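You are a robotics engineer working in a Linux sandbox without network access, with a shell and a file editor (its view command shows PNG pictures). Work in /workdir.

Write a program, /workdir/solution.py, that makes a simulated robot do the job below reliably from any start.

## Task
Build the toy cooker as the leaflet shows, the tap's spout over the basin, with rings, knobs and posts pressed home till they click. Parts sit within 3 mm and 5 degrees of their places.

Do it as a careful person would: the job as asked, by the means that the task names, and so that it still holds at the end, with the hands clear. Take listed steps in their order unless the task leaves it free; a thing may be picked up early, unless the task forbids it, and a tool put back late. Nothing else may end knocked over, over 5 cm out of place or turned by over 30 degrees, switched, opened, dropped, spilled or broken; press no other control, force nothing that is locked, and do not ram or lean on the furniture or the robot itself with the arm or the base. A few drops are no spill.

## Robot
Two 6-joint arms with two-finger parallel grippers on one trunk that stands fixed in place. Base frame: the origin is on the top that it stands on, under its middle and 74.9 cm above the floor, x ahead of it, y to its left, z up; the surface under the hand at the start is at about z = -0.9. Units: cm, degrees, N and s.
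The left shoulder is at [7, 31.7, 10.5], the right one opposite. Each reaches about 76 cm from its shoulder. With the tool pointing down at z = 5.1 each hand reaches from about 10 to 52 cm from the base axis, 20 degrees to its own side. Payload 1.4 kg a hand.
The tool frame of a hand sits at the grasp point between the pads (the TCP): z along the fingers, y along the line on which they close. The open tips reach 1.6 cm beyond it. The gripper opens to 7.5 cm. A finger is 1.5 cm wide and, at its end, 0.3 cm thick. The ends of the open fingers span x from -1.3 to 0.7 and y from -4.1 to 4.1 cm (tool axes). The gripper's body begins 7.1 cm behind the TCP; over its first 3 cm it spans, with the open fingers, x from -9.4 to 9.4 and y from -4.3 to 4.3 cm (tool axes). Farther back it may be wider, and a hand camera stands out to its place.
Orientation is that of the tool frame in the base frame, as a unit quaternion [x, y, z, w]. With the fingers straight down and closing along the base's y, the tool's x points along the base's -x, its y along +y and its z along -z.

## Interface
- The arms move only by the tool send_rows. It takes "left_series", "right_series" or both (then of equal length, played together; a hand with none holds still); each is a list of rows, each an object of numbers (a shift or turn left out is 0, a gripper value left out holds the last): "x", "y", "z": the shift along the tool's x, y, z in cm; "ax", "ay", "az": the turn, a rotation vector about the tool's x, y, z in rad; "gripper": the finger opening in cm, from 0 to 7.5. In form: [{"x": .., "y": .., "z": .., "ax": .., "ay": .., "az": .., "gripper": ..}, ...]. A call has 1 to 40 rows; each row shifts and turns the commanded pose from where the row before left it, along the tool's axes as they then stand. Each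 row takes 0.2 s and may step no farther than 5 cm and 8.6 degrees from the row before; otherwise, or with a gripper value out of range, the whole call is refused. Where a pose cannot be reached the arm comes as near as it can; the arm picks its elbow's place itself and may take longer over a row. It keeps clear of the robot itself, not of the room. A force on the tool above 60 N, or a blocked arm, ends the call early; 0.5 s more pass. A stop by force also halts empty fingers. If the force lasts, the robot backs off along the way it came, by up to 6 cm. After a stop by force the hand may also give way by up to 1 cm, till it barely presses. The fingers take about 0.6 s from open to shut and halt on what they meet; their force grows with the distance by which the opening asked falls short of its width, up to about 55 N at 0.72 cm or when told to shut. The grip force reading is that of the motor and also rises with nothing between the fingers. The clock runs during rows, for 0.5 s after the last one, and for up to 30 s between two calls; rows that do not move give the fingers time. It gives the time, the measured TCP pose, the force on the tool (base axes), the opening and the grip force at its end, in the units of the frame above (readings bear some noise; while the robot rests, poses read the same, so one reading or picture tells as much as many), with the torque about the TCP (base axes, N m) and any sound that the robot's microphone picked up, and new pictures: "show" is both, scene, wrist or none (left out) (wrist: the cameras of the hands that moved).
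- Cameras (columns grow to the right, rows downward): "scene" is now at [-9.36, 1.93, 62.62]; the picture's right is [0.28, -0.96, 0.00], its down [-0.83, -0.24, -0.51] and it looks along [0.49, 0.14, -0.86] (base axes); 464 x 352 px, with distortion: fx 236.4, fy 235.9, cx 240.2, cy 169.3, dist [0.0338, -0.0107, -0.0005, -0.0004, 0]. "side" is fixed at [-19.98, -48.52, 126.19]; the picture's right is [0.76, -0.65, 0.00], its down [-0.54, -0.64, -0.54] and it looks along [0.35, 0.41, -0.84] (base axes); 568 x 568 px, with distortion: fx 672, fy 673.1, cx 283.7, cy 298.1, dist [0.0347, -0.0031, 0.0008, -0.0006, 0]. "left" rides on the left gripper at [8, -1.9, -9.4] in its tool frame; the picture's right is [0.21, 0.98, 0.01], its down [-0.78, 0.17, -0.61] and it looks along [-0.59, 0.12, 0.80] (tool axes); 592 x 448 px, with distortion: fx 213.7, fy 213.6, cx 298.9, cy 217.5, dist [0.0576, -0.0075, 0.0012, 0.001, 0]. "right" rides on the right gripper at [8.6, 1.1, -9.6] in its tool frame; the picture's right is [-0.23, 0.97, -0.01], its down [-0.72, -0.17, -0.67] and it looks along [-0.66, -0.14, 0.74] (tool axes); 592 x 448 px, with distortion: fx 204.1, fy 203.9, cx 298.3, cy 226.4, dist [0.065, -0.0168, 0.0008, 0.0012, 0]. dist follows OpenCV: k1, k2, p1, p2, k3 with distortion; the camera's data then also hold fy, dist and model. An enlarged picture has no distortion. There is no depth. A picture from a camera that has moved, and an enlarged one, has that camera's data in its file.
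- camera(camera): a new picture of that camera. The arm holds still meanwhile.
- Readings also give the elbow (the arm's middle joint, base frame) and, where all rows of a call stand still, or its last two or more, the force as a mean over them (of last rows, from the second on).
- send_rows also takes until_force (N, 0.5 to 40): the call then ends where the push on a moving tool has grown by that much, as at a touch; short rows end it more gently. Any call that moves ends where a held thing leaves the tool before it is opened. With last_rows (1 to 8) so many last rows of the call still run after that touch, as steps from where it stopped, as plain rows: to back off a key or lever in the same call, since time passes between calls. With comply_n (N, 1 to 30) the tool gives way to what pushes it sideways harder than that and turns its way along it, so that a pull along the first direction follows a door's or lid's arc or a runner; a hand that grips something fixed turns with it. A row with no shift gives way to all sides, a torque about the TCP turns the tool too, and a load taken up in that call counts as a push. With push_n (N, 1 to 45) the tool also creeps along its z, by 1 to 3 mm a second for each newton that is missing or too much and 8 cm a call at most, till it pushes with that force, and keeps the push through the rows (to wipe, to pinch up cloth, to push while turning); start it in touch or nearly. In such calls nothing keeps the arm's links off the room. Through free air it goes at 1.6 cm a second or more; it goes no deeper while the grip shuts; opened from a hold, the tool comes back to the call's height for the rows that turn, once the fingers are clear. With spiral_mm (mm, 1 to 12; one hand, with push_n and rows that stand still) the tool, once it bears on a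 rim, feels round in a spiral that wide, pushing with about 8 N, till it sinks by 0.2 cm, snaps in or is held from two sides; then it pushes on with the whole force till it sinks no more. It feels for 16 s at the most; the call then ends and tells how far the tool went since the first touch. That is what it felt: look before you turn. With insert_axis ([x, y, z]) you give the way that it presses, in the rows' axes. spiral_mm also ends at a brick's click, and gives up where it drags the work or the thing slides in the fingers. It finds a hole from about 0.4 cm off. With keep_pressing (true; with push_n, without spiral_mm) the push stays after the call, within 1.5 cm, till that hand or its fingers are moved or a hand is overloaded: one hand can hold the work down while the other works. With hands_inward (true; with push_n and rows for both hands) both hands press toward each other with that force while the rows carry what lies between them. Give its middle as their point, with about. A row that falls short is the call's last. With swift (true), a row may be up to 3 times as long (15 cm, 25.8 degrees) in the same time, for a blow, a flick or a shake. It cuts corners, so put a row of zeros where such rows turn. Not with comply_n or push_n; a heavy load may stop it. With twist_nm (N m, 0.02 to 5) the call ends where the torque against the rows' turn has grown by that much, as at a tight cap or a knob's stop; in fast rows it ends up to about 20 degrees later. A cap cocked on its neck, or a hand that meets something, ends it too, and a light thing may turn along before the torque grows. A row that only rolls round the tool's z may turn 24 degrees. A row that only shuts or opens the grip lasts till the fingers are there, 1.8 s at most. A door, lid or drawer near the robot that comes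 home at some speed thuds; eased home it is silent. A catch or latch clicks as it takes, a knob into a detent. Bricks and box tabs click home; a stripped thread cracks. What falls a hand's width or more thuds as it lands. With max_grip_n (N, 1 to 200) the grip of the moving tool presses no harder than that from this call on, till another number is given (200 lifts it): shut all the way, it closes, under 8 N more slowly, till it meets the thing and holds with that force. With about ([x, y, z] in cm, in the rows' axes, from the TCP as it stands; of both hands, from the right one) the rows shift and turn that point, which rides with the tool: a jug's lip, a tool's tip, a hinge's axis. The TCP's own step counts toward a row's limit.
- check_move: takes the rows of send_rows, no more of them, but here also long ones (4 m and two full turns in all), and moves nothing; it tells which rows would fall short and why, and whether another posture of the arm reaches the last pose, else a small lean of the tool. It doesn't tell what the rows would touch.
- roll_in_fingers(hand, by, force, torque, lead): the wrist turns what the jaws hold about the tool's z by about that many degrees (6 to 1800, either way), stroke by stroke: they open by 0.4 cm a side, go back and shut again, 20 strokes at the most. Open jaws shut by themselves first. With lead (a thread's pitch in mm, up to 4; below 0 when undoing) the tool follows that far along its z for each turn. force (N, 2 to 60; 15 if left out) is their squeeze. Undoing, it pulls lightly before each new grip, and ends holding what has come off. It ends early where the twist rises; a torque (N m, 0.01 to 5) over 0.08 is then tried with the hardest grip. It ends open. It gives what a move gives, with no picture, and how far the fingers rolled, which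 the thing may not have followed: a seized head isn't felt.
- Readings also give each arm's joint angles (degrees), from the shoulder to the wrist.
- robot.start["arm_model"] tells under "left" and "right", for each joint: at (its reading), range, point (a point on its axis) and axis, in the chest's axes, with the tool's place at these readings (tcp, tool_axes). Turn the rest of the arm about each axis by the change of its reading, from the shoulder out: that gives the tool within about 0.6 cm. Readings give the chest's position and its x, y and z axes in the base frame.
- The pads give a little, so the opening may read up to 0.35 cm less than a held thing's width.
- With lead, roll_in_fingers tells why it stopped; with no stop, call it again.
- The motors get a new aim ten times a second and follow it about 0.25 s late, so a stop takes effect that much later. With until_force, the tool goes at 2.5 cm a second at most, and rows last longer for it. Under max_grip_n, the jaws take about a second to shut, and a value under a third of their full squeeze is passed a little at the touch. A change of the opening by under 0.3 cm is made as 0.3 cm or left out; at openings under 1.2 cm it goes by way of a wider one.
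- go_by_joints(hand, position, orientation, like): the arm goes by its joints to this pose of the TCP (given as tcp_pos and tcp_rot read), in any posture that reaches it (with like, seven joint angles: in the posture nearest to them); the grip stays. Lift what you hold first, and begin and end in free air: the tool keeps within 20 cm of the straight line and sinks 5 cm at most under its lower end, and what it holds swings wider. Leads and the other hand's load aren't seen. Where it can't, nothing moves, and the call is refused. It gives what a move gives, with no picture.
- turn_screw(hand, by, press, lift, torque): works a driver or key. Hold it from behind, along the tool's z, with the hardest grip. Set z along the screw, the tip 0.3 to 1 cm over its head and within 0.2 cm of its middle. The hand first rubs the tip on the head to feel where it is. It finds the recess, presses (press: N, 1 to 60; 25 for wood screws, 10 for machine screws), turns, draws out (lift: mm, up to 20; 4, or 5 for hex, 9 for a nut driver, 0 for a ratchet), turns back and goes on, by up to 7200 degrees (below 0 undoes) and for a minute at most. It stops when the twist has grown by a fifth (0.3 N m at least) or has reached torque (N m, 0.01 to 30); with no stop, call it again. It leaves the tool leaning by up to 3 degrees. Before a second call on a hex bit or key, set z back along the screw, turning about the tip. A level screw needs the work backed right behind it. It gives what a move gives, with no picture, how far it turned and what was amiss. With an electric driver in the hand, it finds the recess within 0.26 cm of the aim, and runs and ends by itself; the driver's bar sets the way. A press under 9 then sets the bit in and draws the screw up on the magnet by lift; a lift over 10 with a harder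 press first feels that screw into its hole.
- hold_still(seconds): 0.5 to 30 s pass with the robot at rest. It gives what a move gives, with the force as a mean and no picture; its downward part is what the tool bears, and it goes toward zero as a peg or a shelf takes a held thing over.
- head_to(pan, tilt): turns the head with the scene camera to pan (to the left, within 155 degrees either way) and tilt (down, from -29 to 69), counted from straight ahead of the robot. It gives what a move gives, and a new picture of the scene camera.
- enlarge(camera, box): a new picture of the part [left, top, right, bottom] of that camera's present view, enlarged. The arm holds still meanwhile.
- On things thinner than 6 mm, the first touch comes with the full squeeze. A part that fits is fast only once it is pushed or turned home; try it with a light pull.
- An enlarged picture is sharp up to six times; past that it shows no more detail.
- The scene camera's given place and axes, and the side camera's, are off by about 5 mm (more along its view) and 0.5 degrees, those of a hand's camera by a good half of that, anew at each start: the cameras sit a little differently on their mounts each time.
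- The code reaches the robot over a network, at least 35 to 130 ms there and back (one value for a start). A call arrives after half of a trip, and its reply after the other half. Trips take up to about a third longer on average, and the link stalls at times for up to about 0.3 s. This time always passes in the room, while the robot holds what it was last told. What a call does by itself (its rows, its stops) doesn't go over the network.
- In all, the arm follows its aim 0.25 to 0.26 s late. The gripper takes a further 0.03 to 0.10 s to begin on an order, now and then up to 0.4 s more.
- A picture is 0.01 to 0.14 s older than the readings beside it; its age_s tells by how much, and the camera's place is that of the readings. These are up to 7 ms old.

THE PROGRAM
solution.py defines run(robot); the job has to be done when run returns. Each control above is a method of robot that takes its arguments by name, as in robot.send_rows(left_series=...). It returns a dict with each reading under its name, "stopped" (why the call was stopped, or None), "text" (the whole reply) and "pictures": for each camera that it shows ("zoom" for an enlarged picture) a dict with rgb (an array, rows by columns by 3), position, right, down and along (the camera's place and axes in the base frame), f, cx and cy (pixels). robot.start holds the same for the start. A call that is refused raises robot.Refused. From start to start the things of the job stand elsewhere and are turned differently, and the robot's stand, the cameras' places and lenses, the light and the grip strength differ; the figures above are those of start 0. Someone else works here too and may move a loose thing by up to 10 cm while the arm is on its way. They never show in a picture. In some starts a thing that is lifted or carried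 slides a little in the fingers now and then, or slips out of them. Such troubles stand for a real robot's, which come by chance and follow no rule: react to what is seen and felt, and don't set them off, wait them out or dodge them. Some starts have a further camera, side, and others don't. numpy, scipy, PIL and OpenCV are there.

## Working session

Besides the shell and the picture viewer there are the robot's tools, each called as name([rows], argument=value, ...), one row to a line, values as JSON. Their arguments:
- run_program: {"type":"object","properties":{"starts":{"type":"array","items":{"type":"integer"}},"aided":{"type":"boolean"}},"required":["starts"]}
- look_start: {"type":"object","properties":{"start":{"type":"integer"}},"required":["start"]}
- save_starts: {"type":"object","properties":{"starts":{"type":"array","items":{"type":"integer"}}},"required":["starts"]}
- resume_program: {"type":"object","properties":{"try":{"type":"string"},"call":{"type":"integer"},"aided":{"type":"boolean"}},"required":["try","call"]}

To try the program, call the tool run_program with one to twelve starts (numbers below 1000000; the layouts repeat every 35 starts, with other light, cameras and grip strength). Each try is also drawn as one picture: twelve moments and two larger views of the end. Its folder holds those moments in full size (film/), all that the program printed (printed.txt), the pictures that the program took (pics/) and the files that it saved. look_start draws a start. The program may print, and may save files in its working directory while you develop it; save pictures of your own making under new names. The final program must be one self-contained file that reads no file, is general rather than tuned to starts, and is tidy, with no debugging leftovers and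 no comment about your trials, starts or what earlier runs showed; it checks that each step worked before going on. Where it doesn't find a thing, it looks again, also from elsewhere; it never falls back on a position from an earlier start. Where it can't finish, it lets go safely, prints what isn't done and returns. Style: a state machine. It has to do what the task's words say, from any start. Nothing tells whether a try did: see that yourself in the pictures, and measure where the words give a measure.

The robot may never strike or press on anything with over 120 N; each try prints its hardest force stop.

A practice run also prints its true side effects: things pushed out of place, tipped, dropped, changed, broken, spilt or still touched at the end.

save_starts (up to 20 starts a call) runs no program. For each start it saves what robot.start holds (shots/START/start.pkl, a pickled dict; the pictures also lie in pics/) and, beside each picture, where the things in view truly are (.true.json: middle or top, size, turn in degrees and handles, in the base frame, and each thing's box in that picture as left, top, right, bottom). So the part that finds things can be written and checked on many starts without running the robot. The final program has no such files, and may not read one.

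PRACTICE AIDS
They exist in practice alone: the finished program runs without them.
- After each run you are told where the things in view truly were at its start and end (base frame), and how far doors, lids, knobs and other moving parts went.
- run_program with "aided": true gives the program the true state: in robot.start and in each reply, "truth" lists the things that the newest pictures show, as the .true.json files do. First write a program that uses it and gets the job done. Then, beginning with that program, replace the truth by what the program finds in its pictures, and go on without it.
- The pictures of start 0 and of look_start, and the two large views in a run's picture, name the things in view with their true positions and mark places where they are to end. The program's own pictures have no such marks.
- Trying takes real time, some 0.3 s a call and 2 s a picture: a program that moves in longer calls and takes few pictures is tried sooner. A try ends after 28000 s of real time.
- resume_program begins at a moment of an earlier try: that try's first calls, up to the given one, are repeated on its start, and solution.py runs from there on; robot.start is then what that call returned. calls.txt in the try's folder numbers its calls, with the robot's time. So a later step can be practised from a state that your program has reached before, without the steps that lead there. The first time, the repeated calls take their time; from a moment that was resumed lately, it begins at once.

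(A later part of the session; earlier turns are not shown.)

```bash
cd /workdir && cat src/f_survey.py
```

```text
# ---------------------------------------------------------------- finding things

def filled_rest(kinds):
    """The rest with the parts that start in it."""
    d, scale = REST, kinds["rest"].scale
    return [Thing(kinds["rest"])] + [
        Thing(kinds[name], shift(*np.multiply((x, y, d["floor"]), scale)), "rest") for name, x, y in
        (("board", 0, d["board_y"]), ("post", -d["post_x"], d["post_y"]), ("post", d["post_x"], d["post_y"]))]


def best_of(tuples):
    return max(tuples, key=lambda values: values[0])


def sliding(things, reach, degrees, height=0.1):
    """The play of things that stand on the table as one."""
    upright = things[0].kind.round and abs(things[0].pose[2, 2]) > 0.9
    return Play(things, shift(*things[0].middle), (reach, reach, height), (0, 0, 0 if upright else degrees))


def leaning(thing, reach, degrees):
    """The play of a part that stands loosely in a slot."""
    return Play([thing], thing.pose @ shift(z=0.8), (reach, reach, reach / 3),
                (degrees, 0.1, 0.3) if thing.kind.name == "board" else degrees)


class Finder:
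    """Looks for things on the table: first by their colours, then by their outlines."""

    def __init__(self, room):
        self.room, self.refuted = room, {}              # by kind and camera, where a closer look has found nothing

    def perches(self, thing):
        """The things on top of which a part that has fallen may lie and show."""
        return self.room.named("rest" if thing.kind.name == "post" else "block") * thing.fallen

    def cells(self, step, round_about=(25, 0), reach=95, perches=()):
        """Points that the arms can get at, on the free part of the table and on top of those things."""
        points = grid(*[np.arange(-reach, reach + 0.01, step)] * 2, [self.room.table]) + (*round_about[:2], 0)
        free = (self.room.inset(points) > 1) & (length(points[:, :2] - round_about[:2]) <= reach)
        free &= np.min([length(points[:, :2] - base[:2]) for base in ARM_BASES.values()], 0) < 78
        free &= box_distance(points, ROBOT_BOXES) > 1.5
        for thing in self.room.at("table"):
            under = box_distance(carry(inverse(thing.pose), points + (0, 0, 1)), thing.kind.boxes[:1]) < 0.4
            points[under, 2] = thing.corners[:8, 2].max()
            free &= ~under | (thing in perches)
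        return points[free]

    def top_view(self, pictures, maps, height=0.0):
        """The highest value that the pictures' maps have at that height over each cell of the room's grid."""
        cells = np.insert(np.indices(Room.CELLS[:2], float).reshape(2, -1).T, 2, self.room.table + height, 1)
        return np.max([lookup(image, picture.pixels(cells + Room.CORNER)) for picture, image in zip(pictures, maps)],
                      0).reshape(Room.CELLS[:2])

    def map_table(self, pictures):
        top = ndimage.binary_opening(self.top_view(pictures, [p.colour("table") for p in pictures]) > 0.6, iterations=1)
        labels, count = ndimage.label(top)
        sizes = np.bincount(labels[top], minlength=count + 1)
        if sizes.max() < 1000:
            raise Trouble("the table is not to be seen")
        cells = np.argwhere(sizes[labels] > 120) + Room.CORNER[:2]
        corners = cv2.boxPoints(cv2.minAreaRect(cells.astype(np.float32)))
        self.room.edges = ConvexHull(corners).equations - (0, 0, 1)

    def map_clutter(self, pictures):
        """Takes whatever is neither table nor known for an obstacle, as high as the pictures allow it to be."""
        strange = [picture.strange(self.room.things) for picture in pictures]
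        inside = self.room.inset(np.moveaxis(np.indices(Room.CELLS[:2]), 0, -1) + Room.CORNER[:2]) > 2.5
        standing = ndimage.binary_opening(inside & (self.top_view(pictures, strange) > 0))
        tallest = 2 * ndimage.maximum_filter(ndimage.distance_transform_edt(standing), 15)
        heights = np.zeros(Room.CELLS[:2])
        for height in range(int(tallest.max())):
            standing &= (self.top_view(pictures, strange, height) > 0) & (height < tallest)
            heights += standing
        self.room.set_clutter(heights)

    def candidates(self, group, lies, pictures, cells, count):
        """The poses on these cells at which a group of things has the right colours, the best first."""
        kind, found = group[0].kind, []
        members = [(t.kind, inverse(group[0].pose) @ t.pose) for t in group
                   if t is group[0] or (t.place, t.kind.name) == ("rest", "post")]
        stands = kind.stands(lies, 12)
        for picture in pictures:
            known = np.pad(picture.covered([t for t in self.room.things if t not in self.perches(group[0])]), 1)
            maps = [np.where(known, np.float32(0.2), picture.colour(part.colour)) for part, _ in members]
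            for stand in stands:
                probes = cells[:, None] + carry(stand @ members[-1][1], members[-1][0].skin[:3])
                poses = shift(*cells[lookup(maps[-1], picture.pixels(probes)).mean(1) > 0.25].T) @ stand
                poses = poses[self.room.inset(carry(poses, kind.corners[:8])).min(1) > -3]
                scores = np.mean([colour_match(picture, part, inverse(picture.pose) @ poses @ place, image)
                                  for (part, place), image in zip(members, maps)], 0)
                best = np.argsort(-scores)[:300 // len(stands) + 10]
                found += [(scores[i], poses[i]) for i in best if scores[i] > 0.15]
        chosen, middle = [], shift(*kind.middle)
        for _, pose in sorted(found, key=lambda pair: -pair[0]):
            if len(chosen) < count:
                distances, angles = gap(np.reshape(chosen, (-1, 4, 4)) @ middle, pose @ middle)
                if not ((distances < 0.25 * kind.radius + 1.5) & (angles < 30 * DEG)).any():
                    chosen.append(pose)
        return chosen

    def in_sight(self, thing, picture):
        """The share of a thing that neither the robot nor a large thing hides in a picture."""
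        points = carry(thing.pose, thing.kind.skin)
        there = carry(inverse(picture.pose), points)
        concealed = self.room.concealed(points, picture.pose[None, :3, 3]) & (not thing.kind.large)
        return (picture.holds(picture.project(there)) & ~picture.behind_robot(there) & ~concealed).mean()

    def match(self, group, pose, picture, reach, degrees, rounds):
        """Fits a group to a picture near a pose; gives a merit from 0 to 1, the pose, and the share in sight."""
        things = copy_at(group, pose)
        plays = [sliding(things, reach, degrees)]
        plays += [leaning(t, 0.06, 2 if t.kind.name == "board" else 0.3) for t in things[1:] if t.place == "rest"]
        fit = Fit([picture], things, plays, [thing for thing in self.room.things if thing not in group])
        fit.search(things[:4], rounds, 200 * len(plays)).polish()
        merits = [fit.merit(thing) for thing in things[:len(plays)]]
        merit = min(np.mean(merits), 1.2 * merits[0]) * ramp(fit.colour(things[0]), 0.05, 0.4)
        self.fit = fit  #D
        return merit, things[0].pose, self.in_sight(things[0], picture)

    def confirm(self, group, view, camera):
        """Whether a group still stands about where it did, as far as a view or else a closer look can tell."""
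        merit, pose, shown = self.match(group, group[0].pose, view, 0.2, 1, 0)
        if merit < 0.4 and shown > 0.7:
            merit, pose, _ = self.match(group, group[0].pose, camera.zoom(group[0].corners, 3), 0.4, 4, 6)
            note("confirm", group[0].kind.name, "%.2f" % merit)  #D
            if merit < 0.3:
                return False
            set_down(group, pose)
        return True

    def showing(self, parts, picture):
        """How well those of these parts that are in view show at their places on the block."""
        block = self.room.block
        fit = Fit([picture], [block] + parts, [Play([picture], block.pose, 0.4, 0.6)], self.room.things)
        fit.search([block], 7).polish(0.15)
        self.fit = fit  #D
        return {part: fit.quality(part) for part in parts if fit.shows(part)}

    def judge(self, group, pose, picture, reach, degrees, trust=1.0):
        """The merit and the pose of a find; a small part has to be in plain sight."""
        merit, pose, shown = self.match(group, pose, picture, reach, degrees, 6)
        return trust * merit * (1 if group[0].kind.large else ramp(shown, 0.4, 0.9)), pose

    def recognise(self, group, picture, near):
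        """The merit and the pose of the best fit of a group near a point."""
        kind, fits = group[0].kind, [(0, None)]
        cells = self.cells(0.7 + kind.radius / 30, near, 3, self.perches(group[0]))
        for i, lie in enumerate(kind.lies):
            trust = 0.75 if kind.round and i else 1                     # plain sides fit more easily than the top
            for pose in self.candidates(group, [lie], [picture], cells, 5 if kind.name == "tap" else 3):
                if best_of(fits)[0] * kind.contrast < 0.7 * trust:
                    fits.append(self.judge(group, pose, picture, 0.4 + kind.radius / 25, 8, trust))
        merit, best = best_of(fits)
        if merit > 0.1:
            fits += [self.judge(group, pose, picture, 0.25, 3) for pose in self.lookalikes(kind, best)]
        return best_of(fits)

    def lookalikes(self, kind, pose):
        """The poses that are easily taken for this one: turned end for end, or rolled about the long axis."""
        if kind.name == "rest":
            return [pose @ shift(y=2 * REST["post_y"] * kind.scale) @ turn(Z, np.pi)]
        if kind.name == "post" and pose[2, 2] < 0.5:
            middle = pose @ shift(*kind.middle)
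            floor = middle[:3, 3] - UP * (abs(pose[2, :2]) @ kind.boxes[0][1][:2])
            return [shift(*floor) @ turn(Z, heading(pose @ ON_ITS_SIDE) - heading(lie @ ON_ITS_SIDE) + yaw) @ lie
                    for lie in kind.lies[:2] for yaw in (0, np.pi)]
        rolled = [turn(Z, heading(pose @ ON_ITS_SIDE) - heading(lie @ ON_ITS_SIDE)) @ lie for lie in kind.lies]
        return [shift(*(pose - other)[:2, 3], self.room.table) @ other for other in rolled if kind.name == "tap"]

    def find(self, group, views, camera):
        """Takes closer looks where a missing group last was, and at likely places in the views, till it is found."""
        first, kind, looked_at = group[0], group[0].kind, []
        least, area = (0.62, (first.middle, 33)) if kind.name == "post" else (0.38, ())     # floors are of wood too
        found, refuted = [(least, None, None)], self.refuted.setdefault((kind.name, camera), [])

        def closer_look(pose):
            return camera.zoom(np.vstack([thing.corners for thing in copy_at(group, pose)]), 3)

        for pose, place in first.haunts * (camera.name == "scene"):
            first.place = place
            found.append((*self.judge(group, pose, closer_look(pose), 0.6, 4), place))
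            note("  recall", kind.name, "%.2f" % found[-1][0])  #D
        first.place, cells = "table", self.cells(0.8 + kind.radius / 18, *area, perches=self.perches(first))
        for pose in self.candidates(group, kind.lies, views, cells, 60):
            middle = Thing(kind, pose).middle
            if len(looked_at) == 4 or best_of(found)[0] > least + 0.17:
                break
            if all(length(middle - point) > 3 for point in refuted + looked_at):
                looked_at.append(middle)
                found.append((*self.recognise(group, closer_look(pose), middle), "table"))
                note("  look", kind.name, middle[:2], "%.2f" % found[-1][0])  #D
                if found[-1][0] < least - 0.1:
                    refuted.append(middle)
        _, pose, place = best_of(found)
        if place:
            first.place = place
            self.room.missing.remove(group)
            self.room.things += set_down(group, pose)
            note("FOUND", kind.name, first.middle, "%.2f" % _, first.pose[2, :3], place)  #D

    def find_missing(self, views, camera):
        """Large things go first and metal ones last, so that what is found cannot be taken for the others."""
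        for group in sorted(self.room.missing, key=lambda g: (g[0].kind.colour == "metal", -g[0].kind.radius)):
            self.find(group, views, camera)

    def find_sized(self, make, views, camera):
        """Finds a thing whose size is not known yet."""
        kind, best, pictures = make(1.0), (0.2, []), []
        for pose in self.candidates([Thing(kind)], kind.lies, views, self.cells(2), 4):
            thing = Thing(kind, pose)
            if not pictures or length(thing.middle - pictures[-1][1]) > 5:
                if best[0] > 0.5:
                    break
                pictures.append((camera.zoom(carry(pose, kind.corners), 5), thing.middle))
            picture, eye = pictures[-1][0], pictures[-1][0].pose[:3, 3]
            sight = shift(*thing.middle)
            sight[:3, :3] = np.transpose([*halo(eye - thing.middle, 4)[:2], unit(eye - thing.middle)])
            plays = [Play([thing], sight, (0, 0, 4.5), 0), sliding([thing], kind.radius / 10, 8, 0)]
            fit = Fit([picture], [thing], plays)
            if fit.search([thing], 9, 600).polish(0.5).quality(thing) > best[0]:
                foot = (thing.pose @ inverse(kind.lies[0]))[:3, 3]
                sized = make((eye[2] - self.room.table) / (eye[2] - foot[2]))
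                pose = shift(*eye + sized.scale * (foot - eye)) @ turn(Z, heading(thing.pose)) @ sized.lies[0]
                best = fit.quality(thing), [Thing(sized, pose)]
        note("SIZED", kind.name, "%.2f" % best[0], [(t.middle[:2], round(t.kind.scale, 3)) for t in best[1]])  #D
        self.room.things += best[1]


# ---------------------------------------------------------------- calibration

class Calibration:
    """Works out from views of the block how joint readings and camera mounts are off, and the toy's size."""
    BLOCK_SPREADS = np.array([2, 2, 0.6, 2 * DEG, 0.03])                # place, heading, size
    HEAD_SPREADS = np.array([[0.5, 0.5, 0.9, 0.5 * DEG, 0.5 * DEG, 0.5 * DEG],          # the camera's mount
                             [0.8, 0.8, 0.2, 0.7 * DEG, 1.0 * DEG, 0]])                 # the mast's foot
    ARM_SPREADS = np.array([np.array([1.2, 1.0, 1.5, 2.8, 2.5, 2.8]) * DEG,             # the joints' zeros
                            [0.25, 0.25, 0.25, 0.3 * DEG, 0.3 * DEG, 0.3 * DEG],        # the camera's mount
                            [0.4, 0.4, 0.3, 0.7 * DEG, 1.3 * DEG, 0],                   # the arm's foot
                            0.3 * SAG + 0.03 * DEG, 0.5 * BACKLASH])
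    UNSTEADY = np.r_[[0.05] * 3, [0.13 * DEG] * 3]                      # what no calibration explains

    def __init__(self, room, head, block):
        self.room, self.head, self.block = room, head, block
        self.first = np.r_[block.pose[:2, 3], room.table, heading(block.pose), block.kind.scale]
        self.sightings = {camera: [] for camera in [head] + room.arms}
        self.values = np.zeros(17 + self.ARM_SPREADS.size * len(room.arms))

    def postures(self, arm, planner, count):
        """Postures, unlike each other and near the block, from which a hand's camera sees it."""
        top = carry(self.block.pose, self.block.kind.points[self.block.kind.points[:, 2] == 0][::9])
        q, eyes, seen = planner.lookouts(arm, top, 60, 40000)
        good = seen.mean(1) >= np.clip(np.sort(seen.mean(1))[-6 * count:].min(initial=1), 0.5, 0.85)
        q, away = q[good], length(eyes - top.mean(0))[good]
        if len(q) < count:
            raise Trouble(f"the {arm.side} hand's camera cannot be brought to see the block")
        chosen = [np.argsort(away)[len(q) // 2]]
        while len(chosen) < count:
            unlike = length((q[:, None] - q[chosen]) * (1.3, 1, 1, 1, 1, 0.6)).min(1)
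            chosen.append((unlike / (away + 25)).argmax())
        return q[chosen]

    def add(self, camera, picture, shifts, degrees):
        """Measures the camera's pose, which may be off by that much, against the block; tells whether it could."""
        frame = picture.pose if camera is self.head else camera.tool
        lever, play = inverse(picture.pose) @ frame, Play([picture], frame, shifts, degrees)
        fit = Fit([picture], [self.block], [play], self.room.things)
        for _ in range(3):
            fit.undo()
            if fit.search([self.block], 11, 700).polish(0.4).quality(self.block) > 0.55:
                break
        note("sight", camera.name, "q %.2f" % fit.quality(self.block), fit.values * play.spreads / np.repeat((1, DEG), 3))  #D
        if fit.quality(self.block) > 0.45:
            doubt = np.linalg.inv(fit.knowledge + 0.01 * np.eye(6)) * np.outer(play.spreads, play.spreads)
            relative = inverse(self.block.pose) @ picture.pose
            relative[:3, 3] /= self.block.kind.scale
            weights = np.linalg.inv(np.linalg.cholesky(2 * doubt + np.diag(self.UNSTEADY ** 2)))
            self.sightings[camera].append((picture.given, camera.slack, relative, lever, weights))
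            self.solve()
        return fit.quality(self.block) > 0.45

    def check(self, pan, tilt):
        """Adds a view of the head, turned by that much from the block, which must not have moved meanwhile."""
        self.head.turn_to(*self.head.angles_for(self.block.middle, (pan, tilt)))
        if not self.add(self.head, self.head.zoom(self.block.corners, 2), 0.5, 0.5):
            raise Trouble("the block is not where it was")

    def adopt(self, values):
        own = values[5:17].reshape(2, 6) * self.HEAD_SPREADS
        self.head.mount_error, self.head.base = own[0], twist(own[1])
        for arm, own in zip(self.room.arms, values[17:].reshape(-1, 5, 6) * self.ARM_SPREADS):
            arm.offsets, arm.mount_error, arm.base = own[0], own[1], arm.given_base @ twist(own[2])
            arm.sag, arm.backlash = SAG + own[3], abs(BACKLASH + own[4])
        x, y, self.room.table, yaw, scale = self.first + values[:5] * self.BLOCK_SPREADS
        return shift(x, y, self.room.table + BLOCK["high"] * scale) @ turn(Z, yaw), scale

    def misses(self, values):
        pose, scale = self.adopt(values)
        out = [values]
        for camera, sightings in self.sightings.items():
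            if sightings:
                given, slack, relative, lever, weights = (np.array(column) for column in zip(*sightings))
                relative[:, :3, 3] *= scale
                miss = untwist(inverse(pose @ relative @ lever) @ camera.true_pose(given, slack) @ lever)
                miss = weights @ miss[..., None]
                out.append((miss / (1 + (miss ** 2).sum(1, keepdims=True) / 40) ** 0.3).ravel())
        return np.concatenate(out)

    def solve(self):
        self.values = least_squares(self.misses, self.values, method="lm", xtol=1e-4, ftol=1e-5).x
        self.block.pose, scale = self.adopt(self.values)
        self.block.kind = make_block(scale)

    def weed_out(self):
        """Drops, one by one, the sightings that do not agree with the others."""
        for _ in range(3):
            misses = length(self.misses(self.values)[len(self.values):].reshape(-1, 6))
            if misses.max() > 3.3:
                own, i = [(own, i) for own in self.sightings.values() for i in range(len(own))][misses.argmax()]
                del own[i]
                self.solve()
        self.adopt(self.values)
```

```bash
cd /workdir && cat src/z_job.py && cat dev.py
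```

```text
# ---------------------------------------------------------------- the job

State = Enum("State", "PARK ORIENT CALIBRATE SURVEY EXPLORE REVIEW ARRANGE CHOOSE NUDGE TAKE PLACE CHECK PRESS "
                      "RECOVER GIVE_UP DONE")


class Job:
    """The state machine: each state is a method that does its work and returns the next state."""
    PATIENCE = 8                                        # troubles in one step before the job is given up

    def __init__(self, robot):
        self.robot, self.room = robot, Room()
        self.room.arms = [Arm(robot, self.room, side) for side in ARM_BASES]
        self.head = Head(robot, self.room)
        self.finder, self.planner = Finder(self.room), Planner(self.room)
        self.handling = Handling(self.room, self.head, self.planner)
        self.kinds, self.views, self.troubles, self.searches = {}, [], 0, 0
        self.done = {}                                  # the part that each finished step has put in
        self.stand, self.slides = None, 0               # where the block is to be slid, and how often it has been
        self.step, self.thing, self.move, self.on_block, self.presses = None, None, None, None, 0
        self.state = State.PARK

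    @property
    def steps(self):
        return [step for step in STEPS if step not in self.done]

    def run(self):
        while self.state is not State.DONE:
            snapshot(self)  #D
            try:
                self.state = getattr(self, self.state.name.lower())()
            except (Trouble, self.robot.Refused) as trouble:
                note("TROUBLE", trouble)  #D
                print(f"{self.state.name.lower()}: {str(trouble)[:100]}")
                self.troubles += 1
                if self.state in (State.TAKE, State.PLACE, State.CHECK):
                    self.thing.shunned[self.move.arm, self.move.grasp] += 1
                self.state = State.RECOVER if self.troubles < self.PATIENCE else State.GIVE_UP

    def stow(self, but=None):
        """Folds the empty arms out of the way; one that holds a part waits over where it took it."""
        for arm in self.room.arms:
            if arm is not but and not arm.stowed:
                if arm.load:
                    arm.hover(shift(z=4) @ arm.load.origin.pose @ inverse(arm.grip))
                else:
                    arm.rise(3)
                    arm.travel(STOWED)
                    arm.resync()

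    def look_behind_arms(self):
        """Has the head look for what is missing where the folded arms hide the table."""
        for arm in self.room.arms:
            q = REACHING_ACROSS[arm.side]
            if self.room.missing and not arm.load and self.room.clearance(arm, q[None], arm.opening) > 5:
                arm.travel(q, 5)
                self.finder.refuted = {}
                self.finder.find_missing(self.head.look_round([-q[0] / DEG]), self.head)
                arm.travel(STOWED, 5)

    # -- getting to know the place

    def park(self):
        """Lifts both hands clear of whatever they start next to, and folds the arms out of the head's view."""
        for arm in self.room.arms:
            arm.rise(12)
            for q in np.r_[arm.aim[0], STOWED[1:3], arm.aim[3:]], STOWED:
                arm.swing(np.linspace(arm.aim, q, 60))
            arm.resync()
        return State.ORIENT

    def orient(self):
        """Finds the table and the large things, well enough to move about."""
        room, finder = self.room, self.finder
        self.stow()
        views = self.head.look_round()
        finder.map_table(views)
        room.things = []
        for make in (make_block, make_leaflet):
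            finder.find_sized(make, views, self.head)
        room.missing = [filled_rest(make_kinds(room.block.kind.scale))]
        finder.find_missing(views, self.head)
        self.look_behind_arms()
        finder.map_clutter(views)
        return State.CALIBRATE

    def calibrate(self):
        """Looks at the block from many sides to learn how far the readings are off, and how large the toy is."""
        room, block = self.room, self.room.block
        calibration = Calibration(room, self.head, block)
        calibration.check(0, 0)
        for arm in room.arms:
            for q in calibration.postures(arm, self.planner, 10):
                arm.travel(q, 5)
                seen = len(calibration.sightings[arm])
                picture = arm.look() if seen < 2 else arm.zoom(block.corners, 2.5)
                if not calibration.add(arm, picture, 0.4 + 1.6 / (seen + 1), 0.8 + 2.7 / (seen + 1)):
                    arm.travel(STOWED, 5)
                    calibration.check(0, 0)
            arm.travel(STOWED, 5)
            if len(calibration.sightings[arm]) < 7:
                raise Trouble(f"the {arm.side} hand's camera has not seen the block often enough")
        for pan, tilt in (40, 10), (-40, 10), (0, -15):
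            calibration.check(pan, tilt)
        calibration.weed_out()
        for arm in room.arms: note(arm.side, arm.offsets / DEG, arm.mount_error[:3], untwist(inverse(arm.given_base) @ arm.base) / np.repeat((1, DEG), 3), arm.backlash / DEG)  #D
        note("chi", (calibration.misses(calibration.values)[len(calibration.values):].reshape(-1, 6) ** 2).sum(1).round(0), "L", block.kind.scale * 27, room.table)  #D
        self.kinds = make_kinds(block.kind.scale)
        rest = filled_rest(self.kinds)
        rest[0].haunts = [(shift(z=room.table - old.pose[2, 3]) @ old.pose, "table") for old in room.named("rest")]
        room.missing = [rest] + [[Thing(self.kinds[name])] for name, _ in STEPS if name not in ("post", "board")]
        room.things, self.finder.refuted = [block], {}
        return State.SURVEY

    def survey(self):
        """Checks that everything still is where it was, and looks for what is missing."""
        room, finder = self.room, self.finder
        self.stow()
        self.views = self.head.look_round([5])
        for thing in room.at("table"):
            if thing.kind.name in self.kinds and not finder.confirm(room.group(thing), self.views[0], self.head):
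                room.lose(room.group(thing))
        if room.missing:
            self.views += self.head.look_round([50, -50])
            if not room.named("leaflet"):
                finder.map_table(self.views)
                finder.find_sized(make_leaflet, self.views, self.head)
            finder.find_missing(self.views, self.head)
            finder.map_clutter(self.views)
        if not room.missing:
            self.searches = 0
        wanted = ["block"] + [name for name, _ in self.steps[:1]]
        urgent = any(thing.kind.name in wanted for group in room.missing for thing in group)
        return State.EXPLORE if room.missing and self.searches < (3 if urgent else 1) else State.REVIEW

    def explore(self):
        """Looks for what is still missing with the hands' cameras, first where the head cannot see."""
        room, finder, lookouts = self.room, self.finder, []
        self.searches += 1
        self.look_behind_arms()
        cells = finder.cells(3.5) + (0, 0, 0.5)
        unseen = np.where(room.concealed(cells, self.views[0].pose[None, :3, 3])
                          | self.views[0].behind_robot(carry(inverse(self.views[0].pose), cells)), 1, 0.05)
        for arm in room.arms:
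            if room.missing and not arm.load:
                postures, _, seen = self.planner.lookouts(arm, cells, 42, 1500)
                lookouts += [(arm, q, row) for q, row in zip(postures, seen)]
        for _ in range(12):
            if room.missing and lookouts:
                arm, q, seen = max(lookouts, key=lambda lookout: unseen @ lookout[2])
                unseen[seen] *= 0.03
                self.stow(but=arm)
                arm.travel(q, 5)
                finder.find_missing([arm.look()], arm)
        self.stow()
        finder.map_clutter(self.views)
        finder.refuted = {}
        return State.REVIEW

    def review(self):
        """Looks whether the parts that no click holds are still in place; a doubtful one is checked from close by."""
        room, steps = self.room, {part: step for step, part in self.done.items() if not part.clicked}
        if not steps or room.at("socket", "hand"):
            return State.ARRANGE
        picture = self.head.zoom(np.vstack([thing.corners for thing in room.group(room.block)]), 1)
        for part, showing in self.finder.showing(list(steps)[::-1], picture).items():
            note("  review", part.kind.name, "%.2f %.2f" % (showing, part.showing))  #D
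            if showing < 0.62 * part.showing:
                arm = min(room.arms, key=lambda arm: abs(length(arm.base[:3, 3] - part.middle) - 40))
                self.handling.bring_camera(arm, part.corners + (0, 0, 2.5))
                self.step, self.thing, self.move, self.presses = steps[part], part, Move(arm, 0, None, None), 0
                self.on_block = shift(*np.multiply(self.step[1], part.kind.scale))
                del self.done[self.step]
                return State.CHECK
            part.showing = max(showing, part.showing)
        return State.ARRANGE

    def arrange(self):
        """Slides the bare block to where the arms can build on it, once the small parts are out of its way."""
        room, block = self.room, self.room.block
        if room.at("home", "socket", "hand") or self.slides >= 3:
            return State.CHOOSE
        if self.stand is None:
            self.stand = self.planner.better_stand(block, self.steps)
        if self.stand is None:
            return State.CHOOSE
        cost, arm, grasp, aside = self.planner.drag(block, self.stand)
        note("STAND", (self.stand - block.pose)[:2, 3], "%.0f" % np.degrees(heading(inverse(block.pose) @ self.stand)), cost, grasp, [t.kind.name for t in aside])  #D
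        if aside:
            self.thing = aside[0]
            way = [Thing(block.kind, pose) for pose in blend(block.pose, self.stand, np.linspace(0, 1, 5))]
            cost, self.move = self.planner.way_aside(self.thing, way)
            if np.isfinite(cost):
                return State.TAKE
        stand, self.stand, self.slides = self.stand, None, self.slides + 1
        if np.isfinite(cost):
            self.stow(but=arm)
            self.handling.slide_block(arm, grasp, stand)
        return State.SURVEY

    # -- one step of the leaflet

    def choose(self):
        """Picks the part, the arm and the grasp for the next step."""
        if not self.steps:
            self.stow()
            silent = [part.kind.name for part in self.done.values() if part.kind.clicks and not part.clicked]
            print("All is in place, but not clicked home: " + ", ".join(silent) if silent else "The cooker is built.")
            return State.DONE
        room, self.step, name = self.room, self.steps[0], self.steps[0][0]
        loose, goals = self.planner.open_step(self.steps)
        for thing in room.at("hand"):
            move = thing in loose and self.planner.route(thing, goals[0])[1]
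            if not move or (thing.origin.place == "table" and self.troubles % 2 == 0):
                move = self.planner.way_aside(thing, [])[1]
            self.move = move or self.move._replace(target=thing.origin)
            self.on_block = inverse(room.block.pose) @ self.move.target.pose
            return State.PLACE
        if not loose:
            raise Trouble(f"the {name} is not to be found")
        started = [thing for thing in loose if thing.place == "socket"]
        self.thing, (cost, self.move) = allot(started or loose, goals, self.planner.route)
        for tap in room.named("tap"):
            if name == "basin" and tap in room.group(room.block) and gap(tap.pose, room.block.pose)[1] < 45 * DEG:
                self.done.pop(TAP_STEP, None)           # its spout is in the basin's way
                self.thing, tap.place = tap, "socket"
                cost, self.move = self.planner.way_aside(tap, [])
        if not self.move:
            return State.NUDGE
        note("CHOSE", name, "%.1f" % cost, self.move.arm.side, self.move.grasp, self.move.target.place, "tilt %.0f" % np.degrees(np.arccos(-self.thing.kind.grasps[self.move.grasp][2, 2])))  #D
        self.on_block = inverse(room.block.pose) @ self.move.target.pose
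        return State.TAKE

    def nudge(self):
        """Pushes a part that no grasp will do for to another place; failing that, looks for it anew."""
        push = self.thing.place == "table" and self.planner.nudging(self.thing)
        if push:
            self.handling.nudge(self.thing, *push)
        elif self.thing.place == "table":
            self.room.lose([self.thing])
        raise Trouble(f"the {self.thing.kind.name} lay out of reach")

    def take(self):
        self.thing.takes += 1
        if self.thing.takes > 2 * self.PATIENCE:
            return State.GIVE_UP
        self.stow(but=self.move.arm)
        self.handling.take(self.thing, self.move)
        return State.PLACE

    def place(self):
        arm, spot = self.move.arm, self.move.target
        if spot.place in ("table", "rest"):
            self.handling.put_down(arm, spot.pose, spot.place)
        else:
            self.handling.insert(arm, self.on_block)
        self.presses = 0
        return State.CHECK if spot.place == "home" else State.SURVEY

    def check(self):
        """Measures how the part sits, and decides whether it needs pressing or has to be put in anew."""
        thing = self.thing
        thing.place, thing.showing = "socket", 0
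        if thing.clicked:
            thing.place, self.done[self.step] = "home", thing
        aside, height, angle = self.handling.measure(self.move.arm, thing, self.on_block)
        note("SEATED", thing.kind.name, "%.2f %.2f %.1f" % (aside, height, angle / DEG), thing.clicked)  #D
        leeway = 0.14 * self.presses * (thing.kind.name == "board")     # its foot is hard to see from above
        seated = aside < 0.28 + leeway and height < 0.22 + leeway and angle < 4.5 * DEG
        if thing.clicked or (seated and (self.presses == 2 or not thing.kind.clicks)):
            thing.place, self.done[self.step], self.troubles = "home", thing, 0
            thing.pose = self.handling.seat_for(thing.kind, self.on_block)
            return State.SURVEY
        if aside < 0.5 + leeway and angle < 20 * DEG and self.presses < 2:
            return State.PRESS
        raise Trouble(f"the {thing.kind.name} does not sit right")

    def press(self):
        """Presses a part with the fingertips; a post, whose top is slender, is first tried in a stronger grasp."""
        self.presses += 1
        move = self.thing.kind.name == "post" and self.presses == 1 and self.planner.gripping(self.thing)
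        push = not move and self.planner.pressing(self.thing, self.move.arm)
        self.move = move or (self.move._replace(arm=push[0]) if push else self.move)
        self.stow(but=self.move.arm)
        if move:
            self.handling.press_in_grip(self.thing, move)
        elif push:
            self.handling.press(self.thing, *push)
        return State.CHECK

    # -- when something has gone wrong

    def recover(self):
        for arm in self.room.arms:
            if not arm.stowed:
                self.handling.withdraw(arm)
        self.finder.refuted = {}
        return State.SURVEY if self.kinds else State.ORIENT

    def give_up(self):
        try:
            for arm in self.room.arms:
                if arm.load:
                    self.handling.withdraw(arm)
                if arm.load:
                    self.handling.put_down(arm, *arm.load.origin[:2])
            self.stow()
        except (Trouble, self.robot.Refused) as trouble:
            print(f"The hands could not be cleared: {trouble}")
        print("Not put in:", ", ".join(name for name, _ in self.steps))
        return State.DONE


def run(robot):
    Job(robot).run()


# ================================================================ DEV ONLY
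import pickle, time, os, sys, traceback
np.set_printoptions(precision=2,suppress=True,linewidth=200)
_LOG=[]; _T0=[0]
def note(*a):
    with open('notes.txt','a') as f: print('[%d %.0f]'%(len(_LOG)-1+_BASE[0],time.process_time()-_T0[0]),*a,file=f)
class Recorder:
    def __init__(s,robot):
        s._r=robot; s.start=robot.start; s.Refused=robot.Refused; _T0[0]=time.process_time(); s._add('start',{},robot.start)
    def _add(s,n,k,r):
        for c,p in r.get('pictures',{}).items(): p['call']=len(_LOG)+_BASE[0]
        e=(n,k,{a:({c:{x:y for x,y in p.items() if x!='rgb'} for c,p in b.items()} if a=='pictures' else b) for a,b in r.items()})
        _LOG.append(e)
        with open('log.pkl','ab') as f: pickle.dump(e,f)
    def __getattr__(s,n):
        def f(**k):
            try: r=getattr(s._r,n)(**k)
            except s.Refused as e: note('REFUSED',n,str(e)[:300]); raise
            s._add(n,k,r)
            if r.get('stopped'): note('STOPPED',r['stopped'])
            if r.get('heard'): note('HEARD',r['heard'])
            return r
        return f
def true_things():
    out=[]
    for n,k,r in _LOG[::-1]:
        if r.get('truth'): return r['truth']
    return out
def overlay(fit,name,things=None):
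    os.makedirs('ov',exist_ok=True)
    for j,p in enumerate(fit.pictures):
        im=p.rgb[:,:,::-1].copy(); k=2 if p.warp.any() else 1.3; im=cv2.resize(im,None,fx=k,fy=k,interpolation=cv2.INTER_CUBIC)
        for pic,t,pts,nr,_ac in fit.sights(things or fit.things,400):
            if pic is p:
                u=p.pixels(carry(t.pose,pts)); d,c=p.seek(u,nr,np.full(len(u),3.0))
                for a,dd,cc in zip(u,d,c): cv2.circle(im,tuple(np.round(((a+.5)*k-.5)*16).astype(int)),14,(0,255,0) if cc>.4 and abs(dd)<1.2 else (255,0,255),-1,cv2.LINE_AA,4)
        cv2.imwrite('ov/%s_%d.jpg'%(name,j),im,[1,88])
_pinit=Picture.__init__
def _pi(s,data,*a): _pinit(s,data,*a); s.call=data.get('call',-1)
Picture.__init__=_pi
def guarded(f):
    def g(robot):
        try: f(robot)
        except Exception: note(traceback.format_exc()); print('CRASH')
    return g
def change(fit,t):
    a=fit.start[t]@shift(*t.kind.middle); b=t.pose@shift(*t.kind.middle)
    return np.r_[(b-a)[:3,3],untwist(b@inverse(a))[3:]/DEG]
class _P(pickle.Pickler):
    def persistent_id(s,o):
        if isinstance(o,type) and globals().get(o.__name__) is o and o.__module__==Thing.__module__: return ('cls',o.__name__)
        t=type(o).__name__
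        if t=='Recorder': return ('robot',)
        if t=='Kind': return ('kind',o.name,float(o.scale))
        if t=='State': return ('state',o.name)
        if t in('Picture','Fit'): return ('none',)
def snapshot(job):
    os.makedirs('st',exist_ok=True); note('==',job.state.name)
    with open('st/%04d_%s.pkl'%(len(_LOG)-1+_BASE[0],job.state.name),'wb') as f:
        c=job.room.clutter; job.room.clutter=None; _P(f).dump(job); job.room.clutter=c
    if globals().get('STOP') and STOP(job): raise SystemExit
def restore(f,robot):
    cache={}
    class U(pickle.Unpickler):
        def persistent_load(s,p):
            if p[0]=='cls': return globals()[p[1]]
            if p[0]=='robot': return robot
            if p[0]=='state': return State[p[1]]
            if p[0]=='kind':
                if p[1]=='leaflet': return make_leaflet(p[2])
                if p[2] not in cache: cache[p[2]]=make_kinds(p[2])
                return cache[p[2]][p[1]]
    job=U(open(f,'rb')).load(); job.room.set_clutter(job.room.heights); return job
_BASE=[0]
def run(robot):
    robot=Recorder(robot)
    try:
        if globals().get('RESUME'):
            _BASE[0]=int(os.path.basename(RESUME)[:4]); job=restore(RESUME,robot)
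            if globals().get('PATCH'): PATCH(job)
        else: job=Job(robot)
        globals()['JOB']=job; job.run()
    except SystemExit: pass
    except Exception: note(traceback.format_exc()); print('CRASH')
```

```bash
cd /workdir && cat src/g_hands.py && cat rp.py | head -60
```

```text
# ---------------------------------------------------------------- handling the parts

def misfit(thing, pose):
    """How far a part is off a pose: sideways, upward, and by what angle."""
    miss = untwist(inverse(pose) @ thing.kind.nearest_twin(thing.pose, pose))
    return length(miss[:2]), miss[2], length(miss[3:])


def askew(pictures, thing):
    """The plays of pictures of a thing that other cameras than the working hand's have taken."""
    return [Play([picture], thing.pose, 0.25, 0.3) for picture in pictures]


class Handling:
    """The skills of the hands, each of which measures before it acts and checks what it did."""

    def __init__(self, room, head, planner):
        self.room, self.head, self.planner = room, head, planner

    def plays(self, anchor, arm, reach):
        """How the block or the rest may be off with all in it, as an arm sees it."""
        group = self.room.group(anchor)
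        return [Play(group, arm.tool, 0.1, 0.15), sliding(group, reach, 3.5 * reach, 0)]

    # -- taking a part

    def locate(self, arm, thing):
        """Measures, from close by, a thing that is to be taken; the rest and the posts in it are measured as one."""
        room = self.room
        anchor = thing if thing.place == "table" else room.named("rest")[0] if thing.place == "rest" else room.block
        fixed = [anchor] + [post for post in room.named("post") if post.place == thing.place == "rest"]
        loose = [thing] * (thing.place == "socket")
        pictures = [arm.zoom(thing.corners, 2.0)] + ([] if thing is anchor else [arm.look()])
        overview = [self.head.zoom(anchor.corners, 3)] if anchor.kind.large else []
        for doubt, least in (1, 0.5), (3, 0.45), (1, 0.35):
            if thing is anchor:
                plays = [sliding(room.group(thing), 0.45 * doubt, 20 * doubt / thing.kind.radius, 0.15)]
            else:
                plays = self.plays(anchor, arm, 0.35 * doubt) + [leaning(t, doubt ** 2 / 10, doubt ** 2) for t in loose]
            fit = Fit(pictures + overview, fixed + loose, plays + askew(overview, anchor), room.things)
            fit.search(fixed, 6 + doubt).search(loose or fixed, 4 + doubt, 400 * doubt).polish()
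            quality = max(fit.merit(t) + fit.quality(t) for t in loose or fixed if t in (thing, anchor)) / 2
            note("locate", thing.kind.name, "q %.2f c %.2f" % (quality, fit.colour(thing)), change(fit, thing), ["%.2f" % fit.quality(t) for t in fit.things]); overlay(fit, "%03d_locate" % pictures[0].call); self.fit = fit  #D
            if quality > least and (thing is not anchor or fit.colour(thing) > 0.05):
                return
            fit.undo()
        room.lose(loose if loose and fit.quality(anchor) > 0.5 else room.group(anchor))
        raise Trouble(f"the {thing.kind.name} is not where it was")

    def grasp(self, arm, thing, grasp):
        """Brings the open fingers round a thing, measuring it twice on the way, and shuts them."""
        hold, expected = thing.kind.grasps[grasp], thing.pose
        arm.set_jaws(jaw_room(thing.kind, grasp, True))
        arm.hover(thing.pose @ hold @ shift(z=-3.5))
        self.locate(arm, thing)
        cost = self.planner.posture_costs(arm, thing.pose @ hold[None], arm.opening, [thing])
        if np.dot(gap(expected, thing.pose), (1, 4)) > (3.5 if np.isfinite(cost) else 1):
            raise Trouble(f"the {thing.kind.name} has moved")
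        arm.descend(thing.pose @ hold @ shift(z=-3.5))
        arm.slide(thing.pose @ hold @ shift(z=-2))
        arm.settle(0.15, 1)
        self.locate(arm, thing)
        arm.slide(thing.pose @ hold)
        arm.settle(0.1, 3)
        note("at grasp", untwist(inverse(thing.pose @ hold) @ arm.tool) / np.repeat((1, DEG), 3))  #D
        if gap(arm.tool, arm.target)[0] > 0.6:
            raise Trouble(f"the fingers do not get down to the {thing.kind.name}")
        arm.set_jaws(0, thing.kind.squeeze)
        note("width", arm.opening, "%.2f" % thing.kind.widths[grasp], untwist(inverse(thing.pose @ hold) @ arm.tool) / np.repeat((1, DEG), 3))  #D

    def take(self, thing, move):
        arm, kind, thing.pose = move.arm, thing.kind, move.source
        self.grasp(arm, thing, move.grasp)
        if arm.opening < 0.15:
            self.room.lose([thing])
        if arm.opening < 0.15 or abs(arm.opening - kind.widths[move.grasp]) > 0.45:
            raise Trouble(f"the fingers did not get hold of the {kind.name}")
        miss = untwist(inverse(arm.tool) @ thing.pose @ kind.grasps[move.grasp]) * (1, 0, 1, 0, 1, 0)
        grasp, tool = kind.settles[move.grasp], arm.target
        thing.origin, thing.goal = Spot(thing.pose, thing.place, self.room.lift_for(thing)), move.target
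        arm.pick_up(thing, grasp, twist(miss) @ inverse(kind.grasps[grasp]))
        arm.slide(shift(z=thing.origin.lift) @ tool, 0.6)
        arm.rise(2)
        if thing.origin.place == "rest" and not self.rest_stays(arm):
            arm.slide(tool, 0.4)
            self.let_go(arm, *thing.origin[:2])
            raise Trouble(f"the {kind.name} sticks in the rest")

    def rest_stays(self, arm):
        """Whether the rest still stands on the table, as far as the cameras can tell."""
        rest = self.room.named("rest")[0]
        pictures = [arm.look(), self.head.zoom(rest.corners, 3)]
        plays = self.plays(rest, arm, 0.4) + askew(pictures[1:], rest)
        fit = Fit(pictures, [rest], plays, self.room.things).search([rest], 7).polish()
        note("rest stays %.2f" % fit.quality(rest), len(fit.matches[rest]), change(fit, rest)); overlay(fit, "%03d_stays" % pictures[0].call)  #D
        if fit.quality(rest) < 0.45:
            fit.undo()
        return fit.quality(rest) > 0.36 or not fit.shows(rest)

    def open_up(self, arm):
        arm.set_jaws(arm.opening + 1.2)
        arm.slide(arm.target @ shift(z=-4))

    def let_go(self, arm, pose, place):
        arm.load.pose, arm.load.place, arm.load = pose, place, None
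        self.open_up(arm)

    def withdraw(self, arm):
        """Frees an arm from whatever it was at, and finds out whether it still holds its part."""
        thing = arm.load
        if thing:
            arm.set_jaws(0, thing.kind.squeeze)
            if arm.has_lost_load:
                arm.load, thing.fallen = None, True
                self.room.lose([thing], thing.origin[:2], (thing.goal.pose, thing.goal.place.replace("home", "socket")))
        arm.relax()
        if not thing:
            self.open_up(arm)
        arm.rise(4)
        arm.resync()

    def nudge(self, thing, arm, first, last):
        """Pushes a part over the table with the fingertips."""
        arm.set_jaws(NUDGE_OPENING)
        arm.hover(shift(z=3) @ first)
        arm.descend(shift(z=1) @ first)
        arm.settle(0.15, 2)
        arm.slide(first)
        self.room.lose([thing])
        arm.slide(last, 0.6)
        arm.slide(blend(last, first, 0.1))

    def slide_block(self, arm, grasp, pose):
        """Pinches the block by a wall of the basin's hole and slides it to a pose; if it lags, takes hold anew."""
        block = self.room.block
        for _ in range(3):
            steps = int(np.dot(gap(block.pose, pose), (1, 15)) / 1.5)
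            if steps == 0:
                break
            self.grasp(arm, block, grasp)
            if arm.opening < 2.5:
                raise Trouble("the fingers have no hold of the block")
            pose[2, 3], before = block.pose[2, 3], arm.tool
            way = blend(block.pose, pose, np.minimum(np.arange(1, steps + 4) / steps, 1))
            arm.haul(shift(z=0.4) @ way @ inverse(block.pose) @ arm.target, 6)
            arm.relax()
            moved = arm.tool @ inverse(before) @ block.pose
            block.pose = shift(*moved[:2, 3], pose[2, 3]) @ turn(Z, heading(moved))
            self.open_up(arm)
            self.locate(arm, block)
            note("drag", untwist(inverse(pose) @ block.pose)[[0, 1, 5]] / (1, 1, DEG))  #D

    # -- putting it down

    def guides(self, kind):
        """The parts on the block that take a part of this kind."""
        return [post for post in self.room.named("post") if post.place == "home" and kind.name in ("board", "plank")]

    def seat_for(self, kind, on_block):
        """Where a part has to go, which for the board and the plank follows the tops of the posts."""
        block, posts = self.room.block, self.guides(kind)
        if len(posts) < 2:
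            return block.pose @ on_block
        left, right = sorted(((inverse(block.pose) @ post.pose @ shift(z=POST["shoulder"] * kind.scale))[:3, 3]
                              for post in posts), key=lambda top: top[0])
        middle = shift(*(left + right)[:2] / 2) @ turn(Z, np.arctan2(*(right - left)[1::-1]))
        return block.pose @ middle @ shift(*-on_block[:2, 3]) @ on_block

    def bring_camera(self, arm, points):
        """Takes a hand's camera to where it sees these points from the side, past the other arm."""
        other = self.room.other(arm)
        postures, eyes, seen = self.planner.lookouts(arm, points, 50, 20000)
        centres, radii = other.balls(other.q[None], other.opening)
        merits = [(row & ~behind_balls(points - eye, centres[0] - eye, radii + 1)).mean()
                  - (length(eye - points[0]) + eye[2]) / 150 for eye, row in zip(eyes, seen)]
        if max(merits, default=0) > 0.1:
            arm.travel(postures[np.argmax(merits)], 5)

    def fit_on_block(self, arm, thing, pictures, doubt):
        block, guides = self.room.block, self.guides(thing.kind)
        plays = self.plays(block, arm, 0.15 + 0.1 * doubt) + askew(pictures[2:], block)
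        plays += [leaning(post, 0.05, 0.4) for post in guides]
        if thing.place == "hand":
            plays.append(Play([thing], arm.tool, (0.15 * doubt, 0.06, 0.15 * doubt), (0.8, 2.5 * doubt, 0.8)))
            plays += [Play([thing], thing.pose, 0, (0, 0, 0.5 * doubt ** 2))] * (thing.kind.name == "tap")
        else:
            plays.append(Play([thing], thing.pose @ shift(z=thing.kind.entry / 2), np.multiply((0.1, 0.1, 0.3), doubt),
                              1.5 * doubt))
        fit = Fit(pictures, [block, thing] + guides, plays, self.room.things)
        fit.search([block], 6).search([thing], 5 + doubt).polish(0.15)
        note("measure q %.2f %.2f n %d %d" % (fit.quality(block), fit.quality(thing), len(fit.matches[block]), len(fit.matches[thing])), "blk", change(fit, block), "part", change(fit, thing)); overlay(fit, "%03d_measure%d" % (pictures[0].call, doubt))  #D
        return fit

    def measure(self, arm, thing, on_block):
        """Measures the block, and a part in the hand or on the block, in the same pictures."""
        block, kind, other = self.room.block, thing.kind, self.room.other(arm)
        near = np.vstack([thing.corners, carry(block.pose @ on_block, kind.corners)])
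        pictures = [arm.look(), arm.zoom(near[near[:, 2] < near[:, 2].min() + 13], 1.5), self.head.zoom(near, 3)]
        if not other.stowed:
            pictures.append(other.zoom(near, 3))
        fit = self.fit_on_block(arm, thing, pictures, 1)
        if min(fit.quality(block), fit.quality(thing)) < 0.6:           # one of them may have slid
            values = fit.undo()
            wide = self.fit_on_block(arm, thing, pictures, 4)
            if wide.quality(block) + wide.quality(thing) > fit.quality(block) + fit.quality(thing) + 0.07:
                fit, values = wide, wide.values
            fit.adopt(values)
        if fit.quality(block) < 0.45:
            fit.undo()
            self.room.lose(self.room.group(block))
            raise Trouble("the block is not where it was")
        if fit.quality(thing) < 0.38 and fit.shows(thing) and not thing.clicked:
            fit.undo()
            raise Trouble(f"the {kind.name} is not seen where it should be")
        if thing.place == "hand":
            arm.grip = inverse(arm.tool) @ thing.pose
        return misfit(thing, self.seat_for(kind, on_block))

    def put_down(self, arm, pose, place="table"):
        thing = arm.load
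        arm.hover(shift(z=3) @ pose @ inverse(arm.grip))
        arm.descend(shift(z=2) @ pose @ inverse(arm.grip))
        for _ in range(8):
            if arm.held_up < 0.45:
                arm.step_down(np.clip(thing.pose[2, 3] - pose[2, 3], 0.35, 0.8))
        self.let_go(arm, pose, place)

    def enter(self, arm, seat):
        """Lowers the part onto its seat, the more slowly the more it strays; tells whether it went in."""
        thing, mouth = arm.load, shift(z=arm.load.kind.entry) @ seat
        feet = thing.kind.corners[:8] * (not thing.kind.round, 0, 0)
        arm.slide(shift(z=thing.kind.headroom - 0.15) @ mouth @ inverse(arm.grip), 0.4)
        for _ in range(45):
            height = thing.pose[2, 3] - mouth[2, 3]
            astray = length((carry(thing.pose, feet) - carry(mouth, feet))[:, :2]).max()
            note("  enter", untwist(inverse(mouth) @ thing.pose) / np.repeat((1, DEG), 3), "%.2f" % arm.held_up, arm.force)  #D
            if height < -0.45 or arm.held_up > 0.5:
                break
            if astray > 1.5:
                raise Trouble(f"the {thing.kind.name} does not get over its seat")
            arm.step_down(0.3 if height < 0.1 else 0.07 if astray > 0.08 else 0.18)
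        if -0.45 < height < 0.3:
            arm.urge(thing.pose[:3, 3], height + 0.5)
        return thing.pose[2, 3] - mouth[2, 3] < -0.45

    def push_home(self, arm, on_block, clicks):
        """Lowers the part, and presses it if it has to click; tells whether it is far enough in to be let go."""
        thing, kind, seat = arm.load, arm.load.kind, self.room.block.pose @ on_block
        for _ in range(30):
            height = thing.pose[2, 3] - seat[2, 3] - kind.drop
            note("  lower", untwist(inverse(seat) @ thing.pose) / np.repeat((1, DEG), 3), "%.2f" % arm.held_up, arm.force)  #D
            if height < 0 or arm.held_up > 1.4 or arm.clicks > clicks:
                break
            arm.step_down(np.clip(height, 0.3, 0.8))
        if kind.clicks and arm.clicks == clicks:
            arm.bear_down(thing.pose[:3, 3], CLICK_FORCE)
        arm.relax()
        thing.clicked = arm.clicks > clicks
        return thing.clicked or all(np.less(self.measure(arm, thing, on_block), (0.35, kind.drop + 0.6, 6 * DEG)))

    def insert(self, arm, on_block):
        """Puts the part in at a pose on the block; where it does not go in, it is tried a little to each side."""
        thing, kind, above = arm.load, arm.load.kind, shift(z=arm.load.kind.entry + arm.load.kind.headroom)
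        arm.hover(above @ self.seat_for(kind, on_block) @ inverse(arm.grip), 4)
        arm.settle(0.3, 1)
        self.measure(arm, thing, on_block)
        for attempt, aside in enumerate([(0, 0)] * 2 + list(0.16 * halo(UP, 5)[:, :2])):
            arm.descend(above @ self.seat_for(kind, on_block) @ inverse(arm.grip))
            if attempt == (0 if kind.name == "tap" else 1):
                self.bring_camera(self.room.other(arm), thing.corners[:8])
            self.measure(arm, thing, on_block)
            seat, clicks = self.seat_for(kind, on_block), arm.clicks
            if self.enter(arm, shift(*aside) @ seat) and self.push_home(arm, on_block, clicks):
                self.let_go(arm, self.seat_for(kind, on_block), "socket")
                return
            arm.relax()
            arm.slide(shift(z=(above @ seat - thing.pose)[2, 3]) @ arm.target)
            arm.rise(1)
        raise Trouble(f"the {kind.name} does not go in")

    def press_in_grip(self, thing, move):
        """Takes hold of a part where it stands, and presses it down."""
        arm, clicks, thing.pose = move.arm, move.arm.clicks, move.source
        self.grasp(arm, thing, move.grasp)
        if abs(arm.opening - thing.kind.widths[move.grasp]) < 0.45:
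            arm.bear_down(thing.middle, CLICK_FORCE)
            thing.clicked = arm.clicks > clicks
            arm.relax()
        self.open_up(arm)

    def press(self, thing, arm, tool):
        """Presses a part down with the shut fingers, which touch it at that pose."""
        clicks = arm.clicks
        arm.rise(3)
        arm.hover(shift(z=1.5) @ tool, 4)
        arm.set_jaws(0)
        arm.descend(shift(z=1.5) @ tool)
        for _ in range(16):
            if arm.held_up < 1.0:
                arm.step_down(0.4)
        arm.bear_down((arm.tool @ shift(z=FINGER_TIP))[:3, 3], CLICK_FORCE if thing.kind.clicks else 20)
        thing.clicked |= arm.clicks > clicks
        arm.relax()
        arm.rise(4)
"""dev: replay a run's log through the current code. rp.py rundir [extra files]"""
from lib import *
def readlog(d):
    L=[]
    with open(d+'/log.pkl','rb') as f:
        while True:
            try: L.append(pickle.load(f))
            except EOFError: break
    by={}
    for f in sorted(glob.glob(d+'/pics/*.png'),key=lambda f:int(os.path.basename(f).split('_')[0])): by.setdefault(f.split('_')[-1][:-4],[]).append(f)
    for n,k,r in L:
        for c,p in r.get('pictures',{}).items():
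            if by.get(c): p['file']=by[c].pop(0)
    return L
def withrgb(r):
    r=dict(r); r['pictures']={c:dict(p,rgb=cv2.imread(p['file'])[:,:,::-1].copy()) for c,p in r.get('pictures',{}).items()}; return r
class End(BaseException): pass
class Replay:
    class Refused(Exception): pass
    def __init__(s,d,upto=10**9): s.L=readlog(os.path.abspath(d))[:upto+1]; s.i=0; s.start=withrgb(s.L[0][2])
    def __getattr__(s,n):
        def f(**k):
            s.i+=1
            if s.i>=len(s.L) or s.L[s.i][0]!=n: raise End('%d %s vs %s'%(s.i,n,s.L[s.i][0] if s.i<len(s.L) else None))
            return withrgb(s.L[s.i][2])
        return f
def load(*extra):
    for f in sorted(glob.glob('/workdir/src/[y-z]_*.py'))+['/workdir/dev.py']+['/workdir/'+e for e in extra]: exec(compile(open(f).read(),f,'exec'),G)
    os.makedirs('/workdir/tmp',exist_ok=True); os.chdir('/workdir/tmp'); os.system('rm -rf notes.txt log.pkl ov')
if __name__=='__main__':
    R=Replay(sys.argv[1]); load(*sys.argv[2:])
    try: G['run'](R)
    except End as e: print('END',e)
    print(open('notes.txt').read()[-3000:])
```

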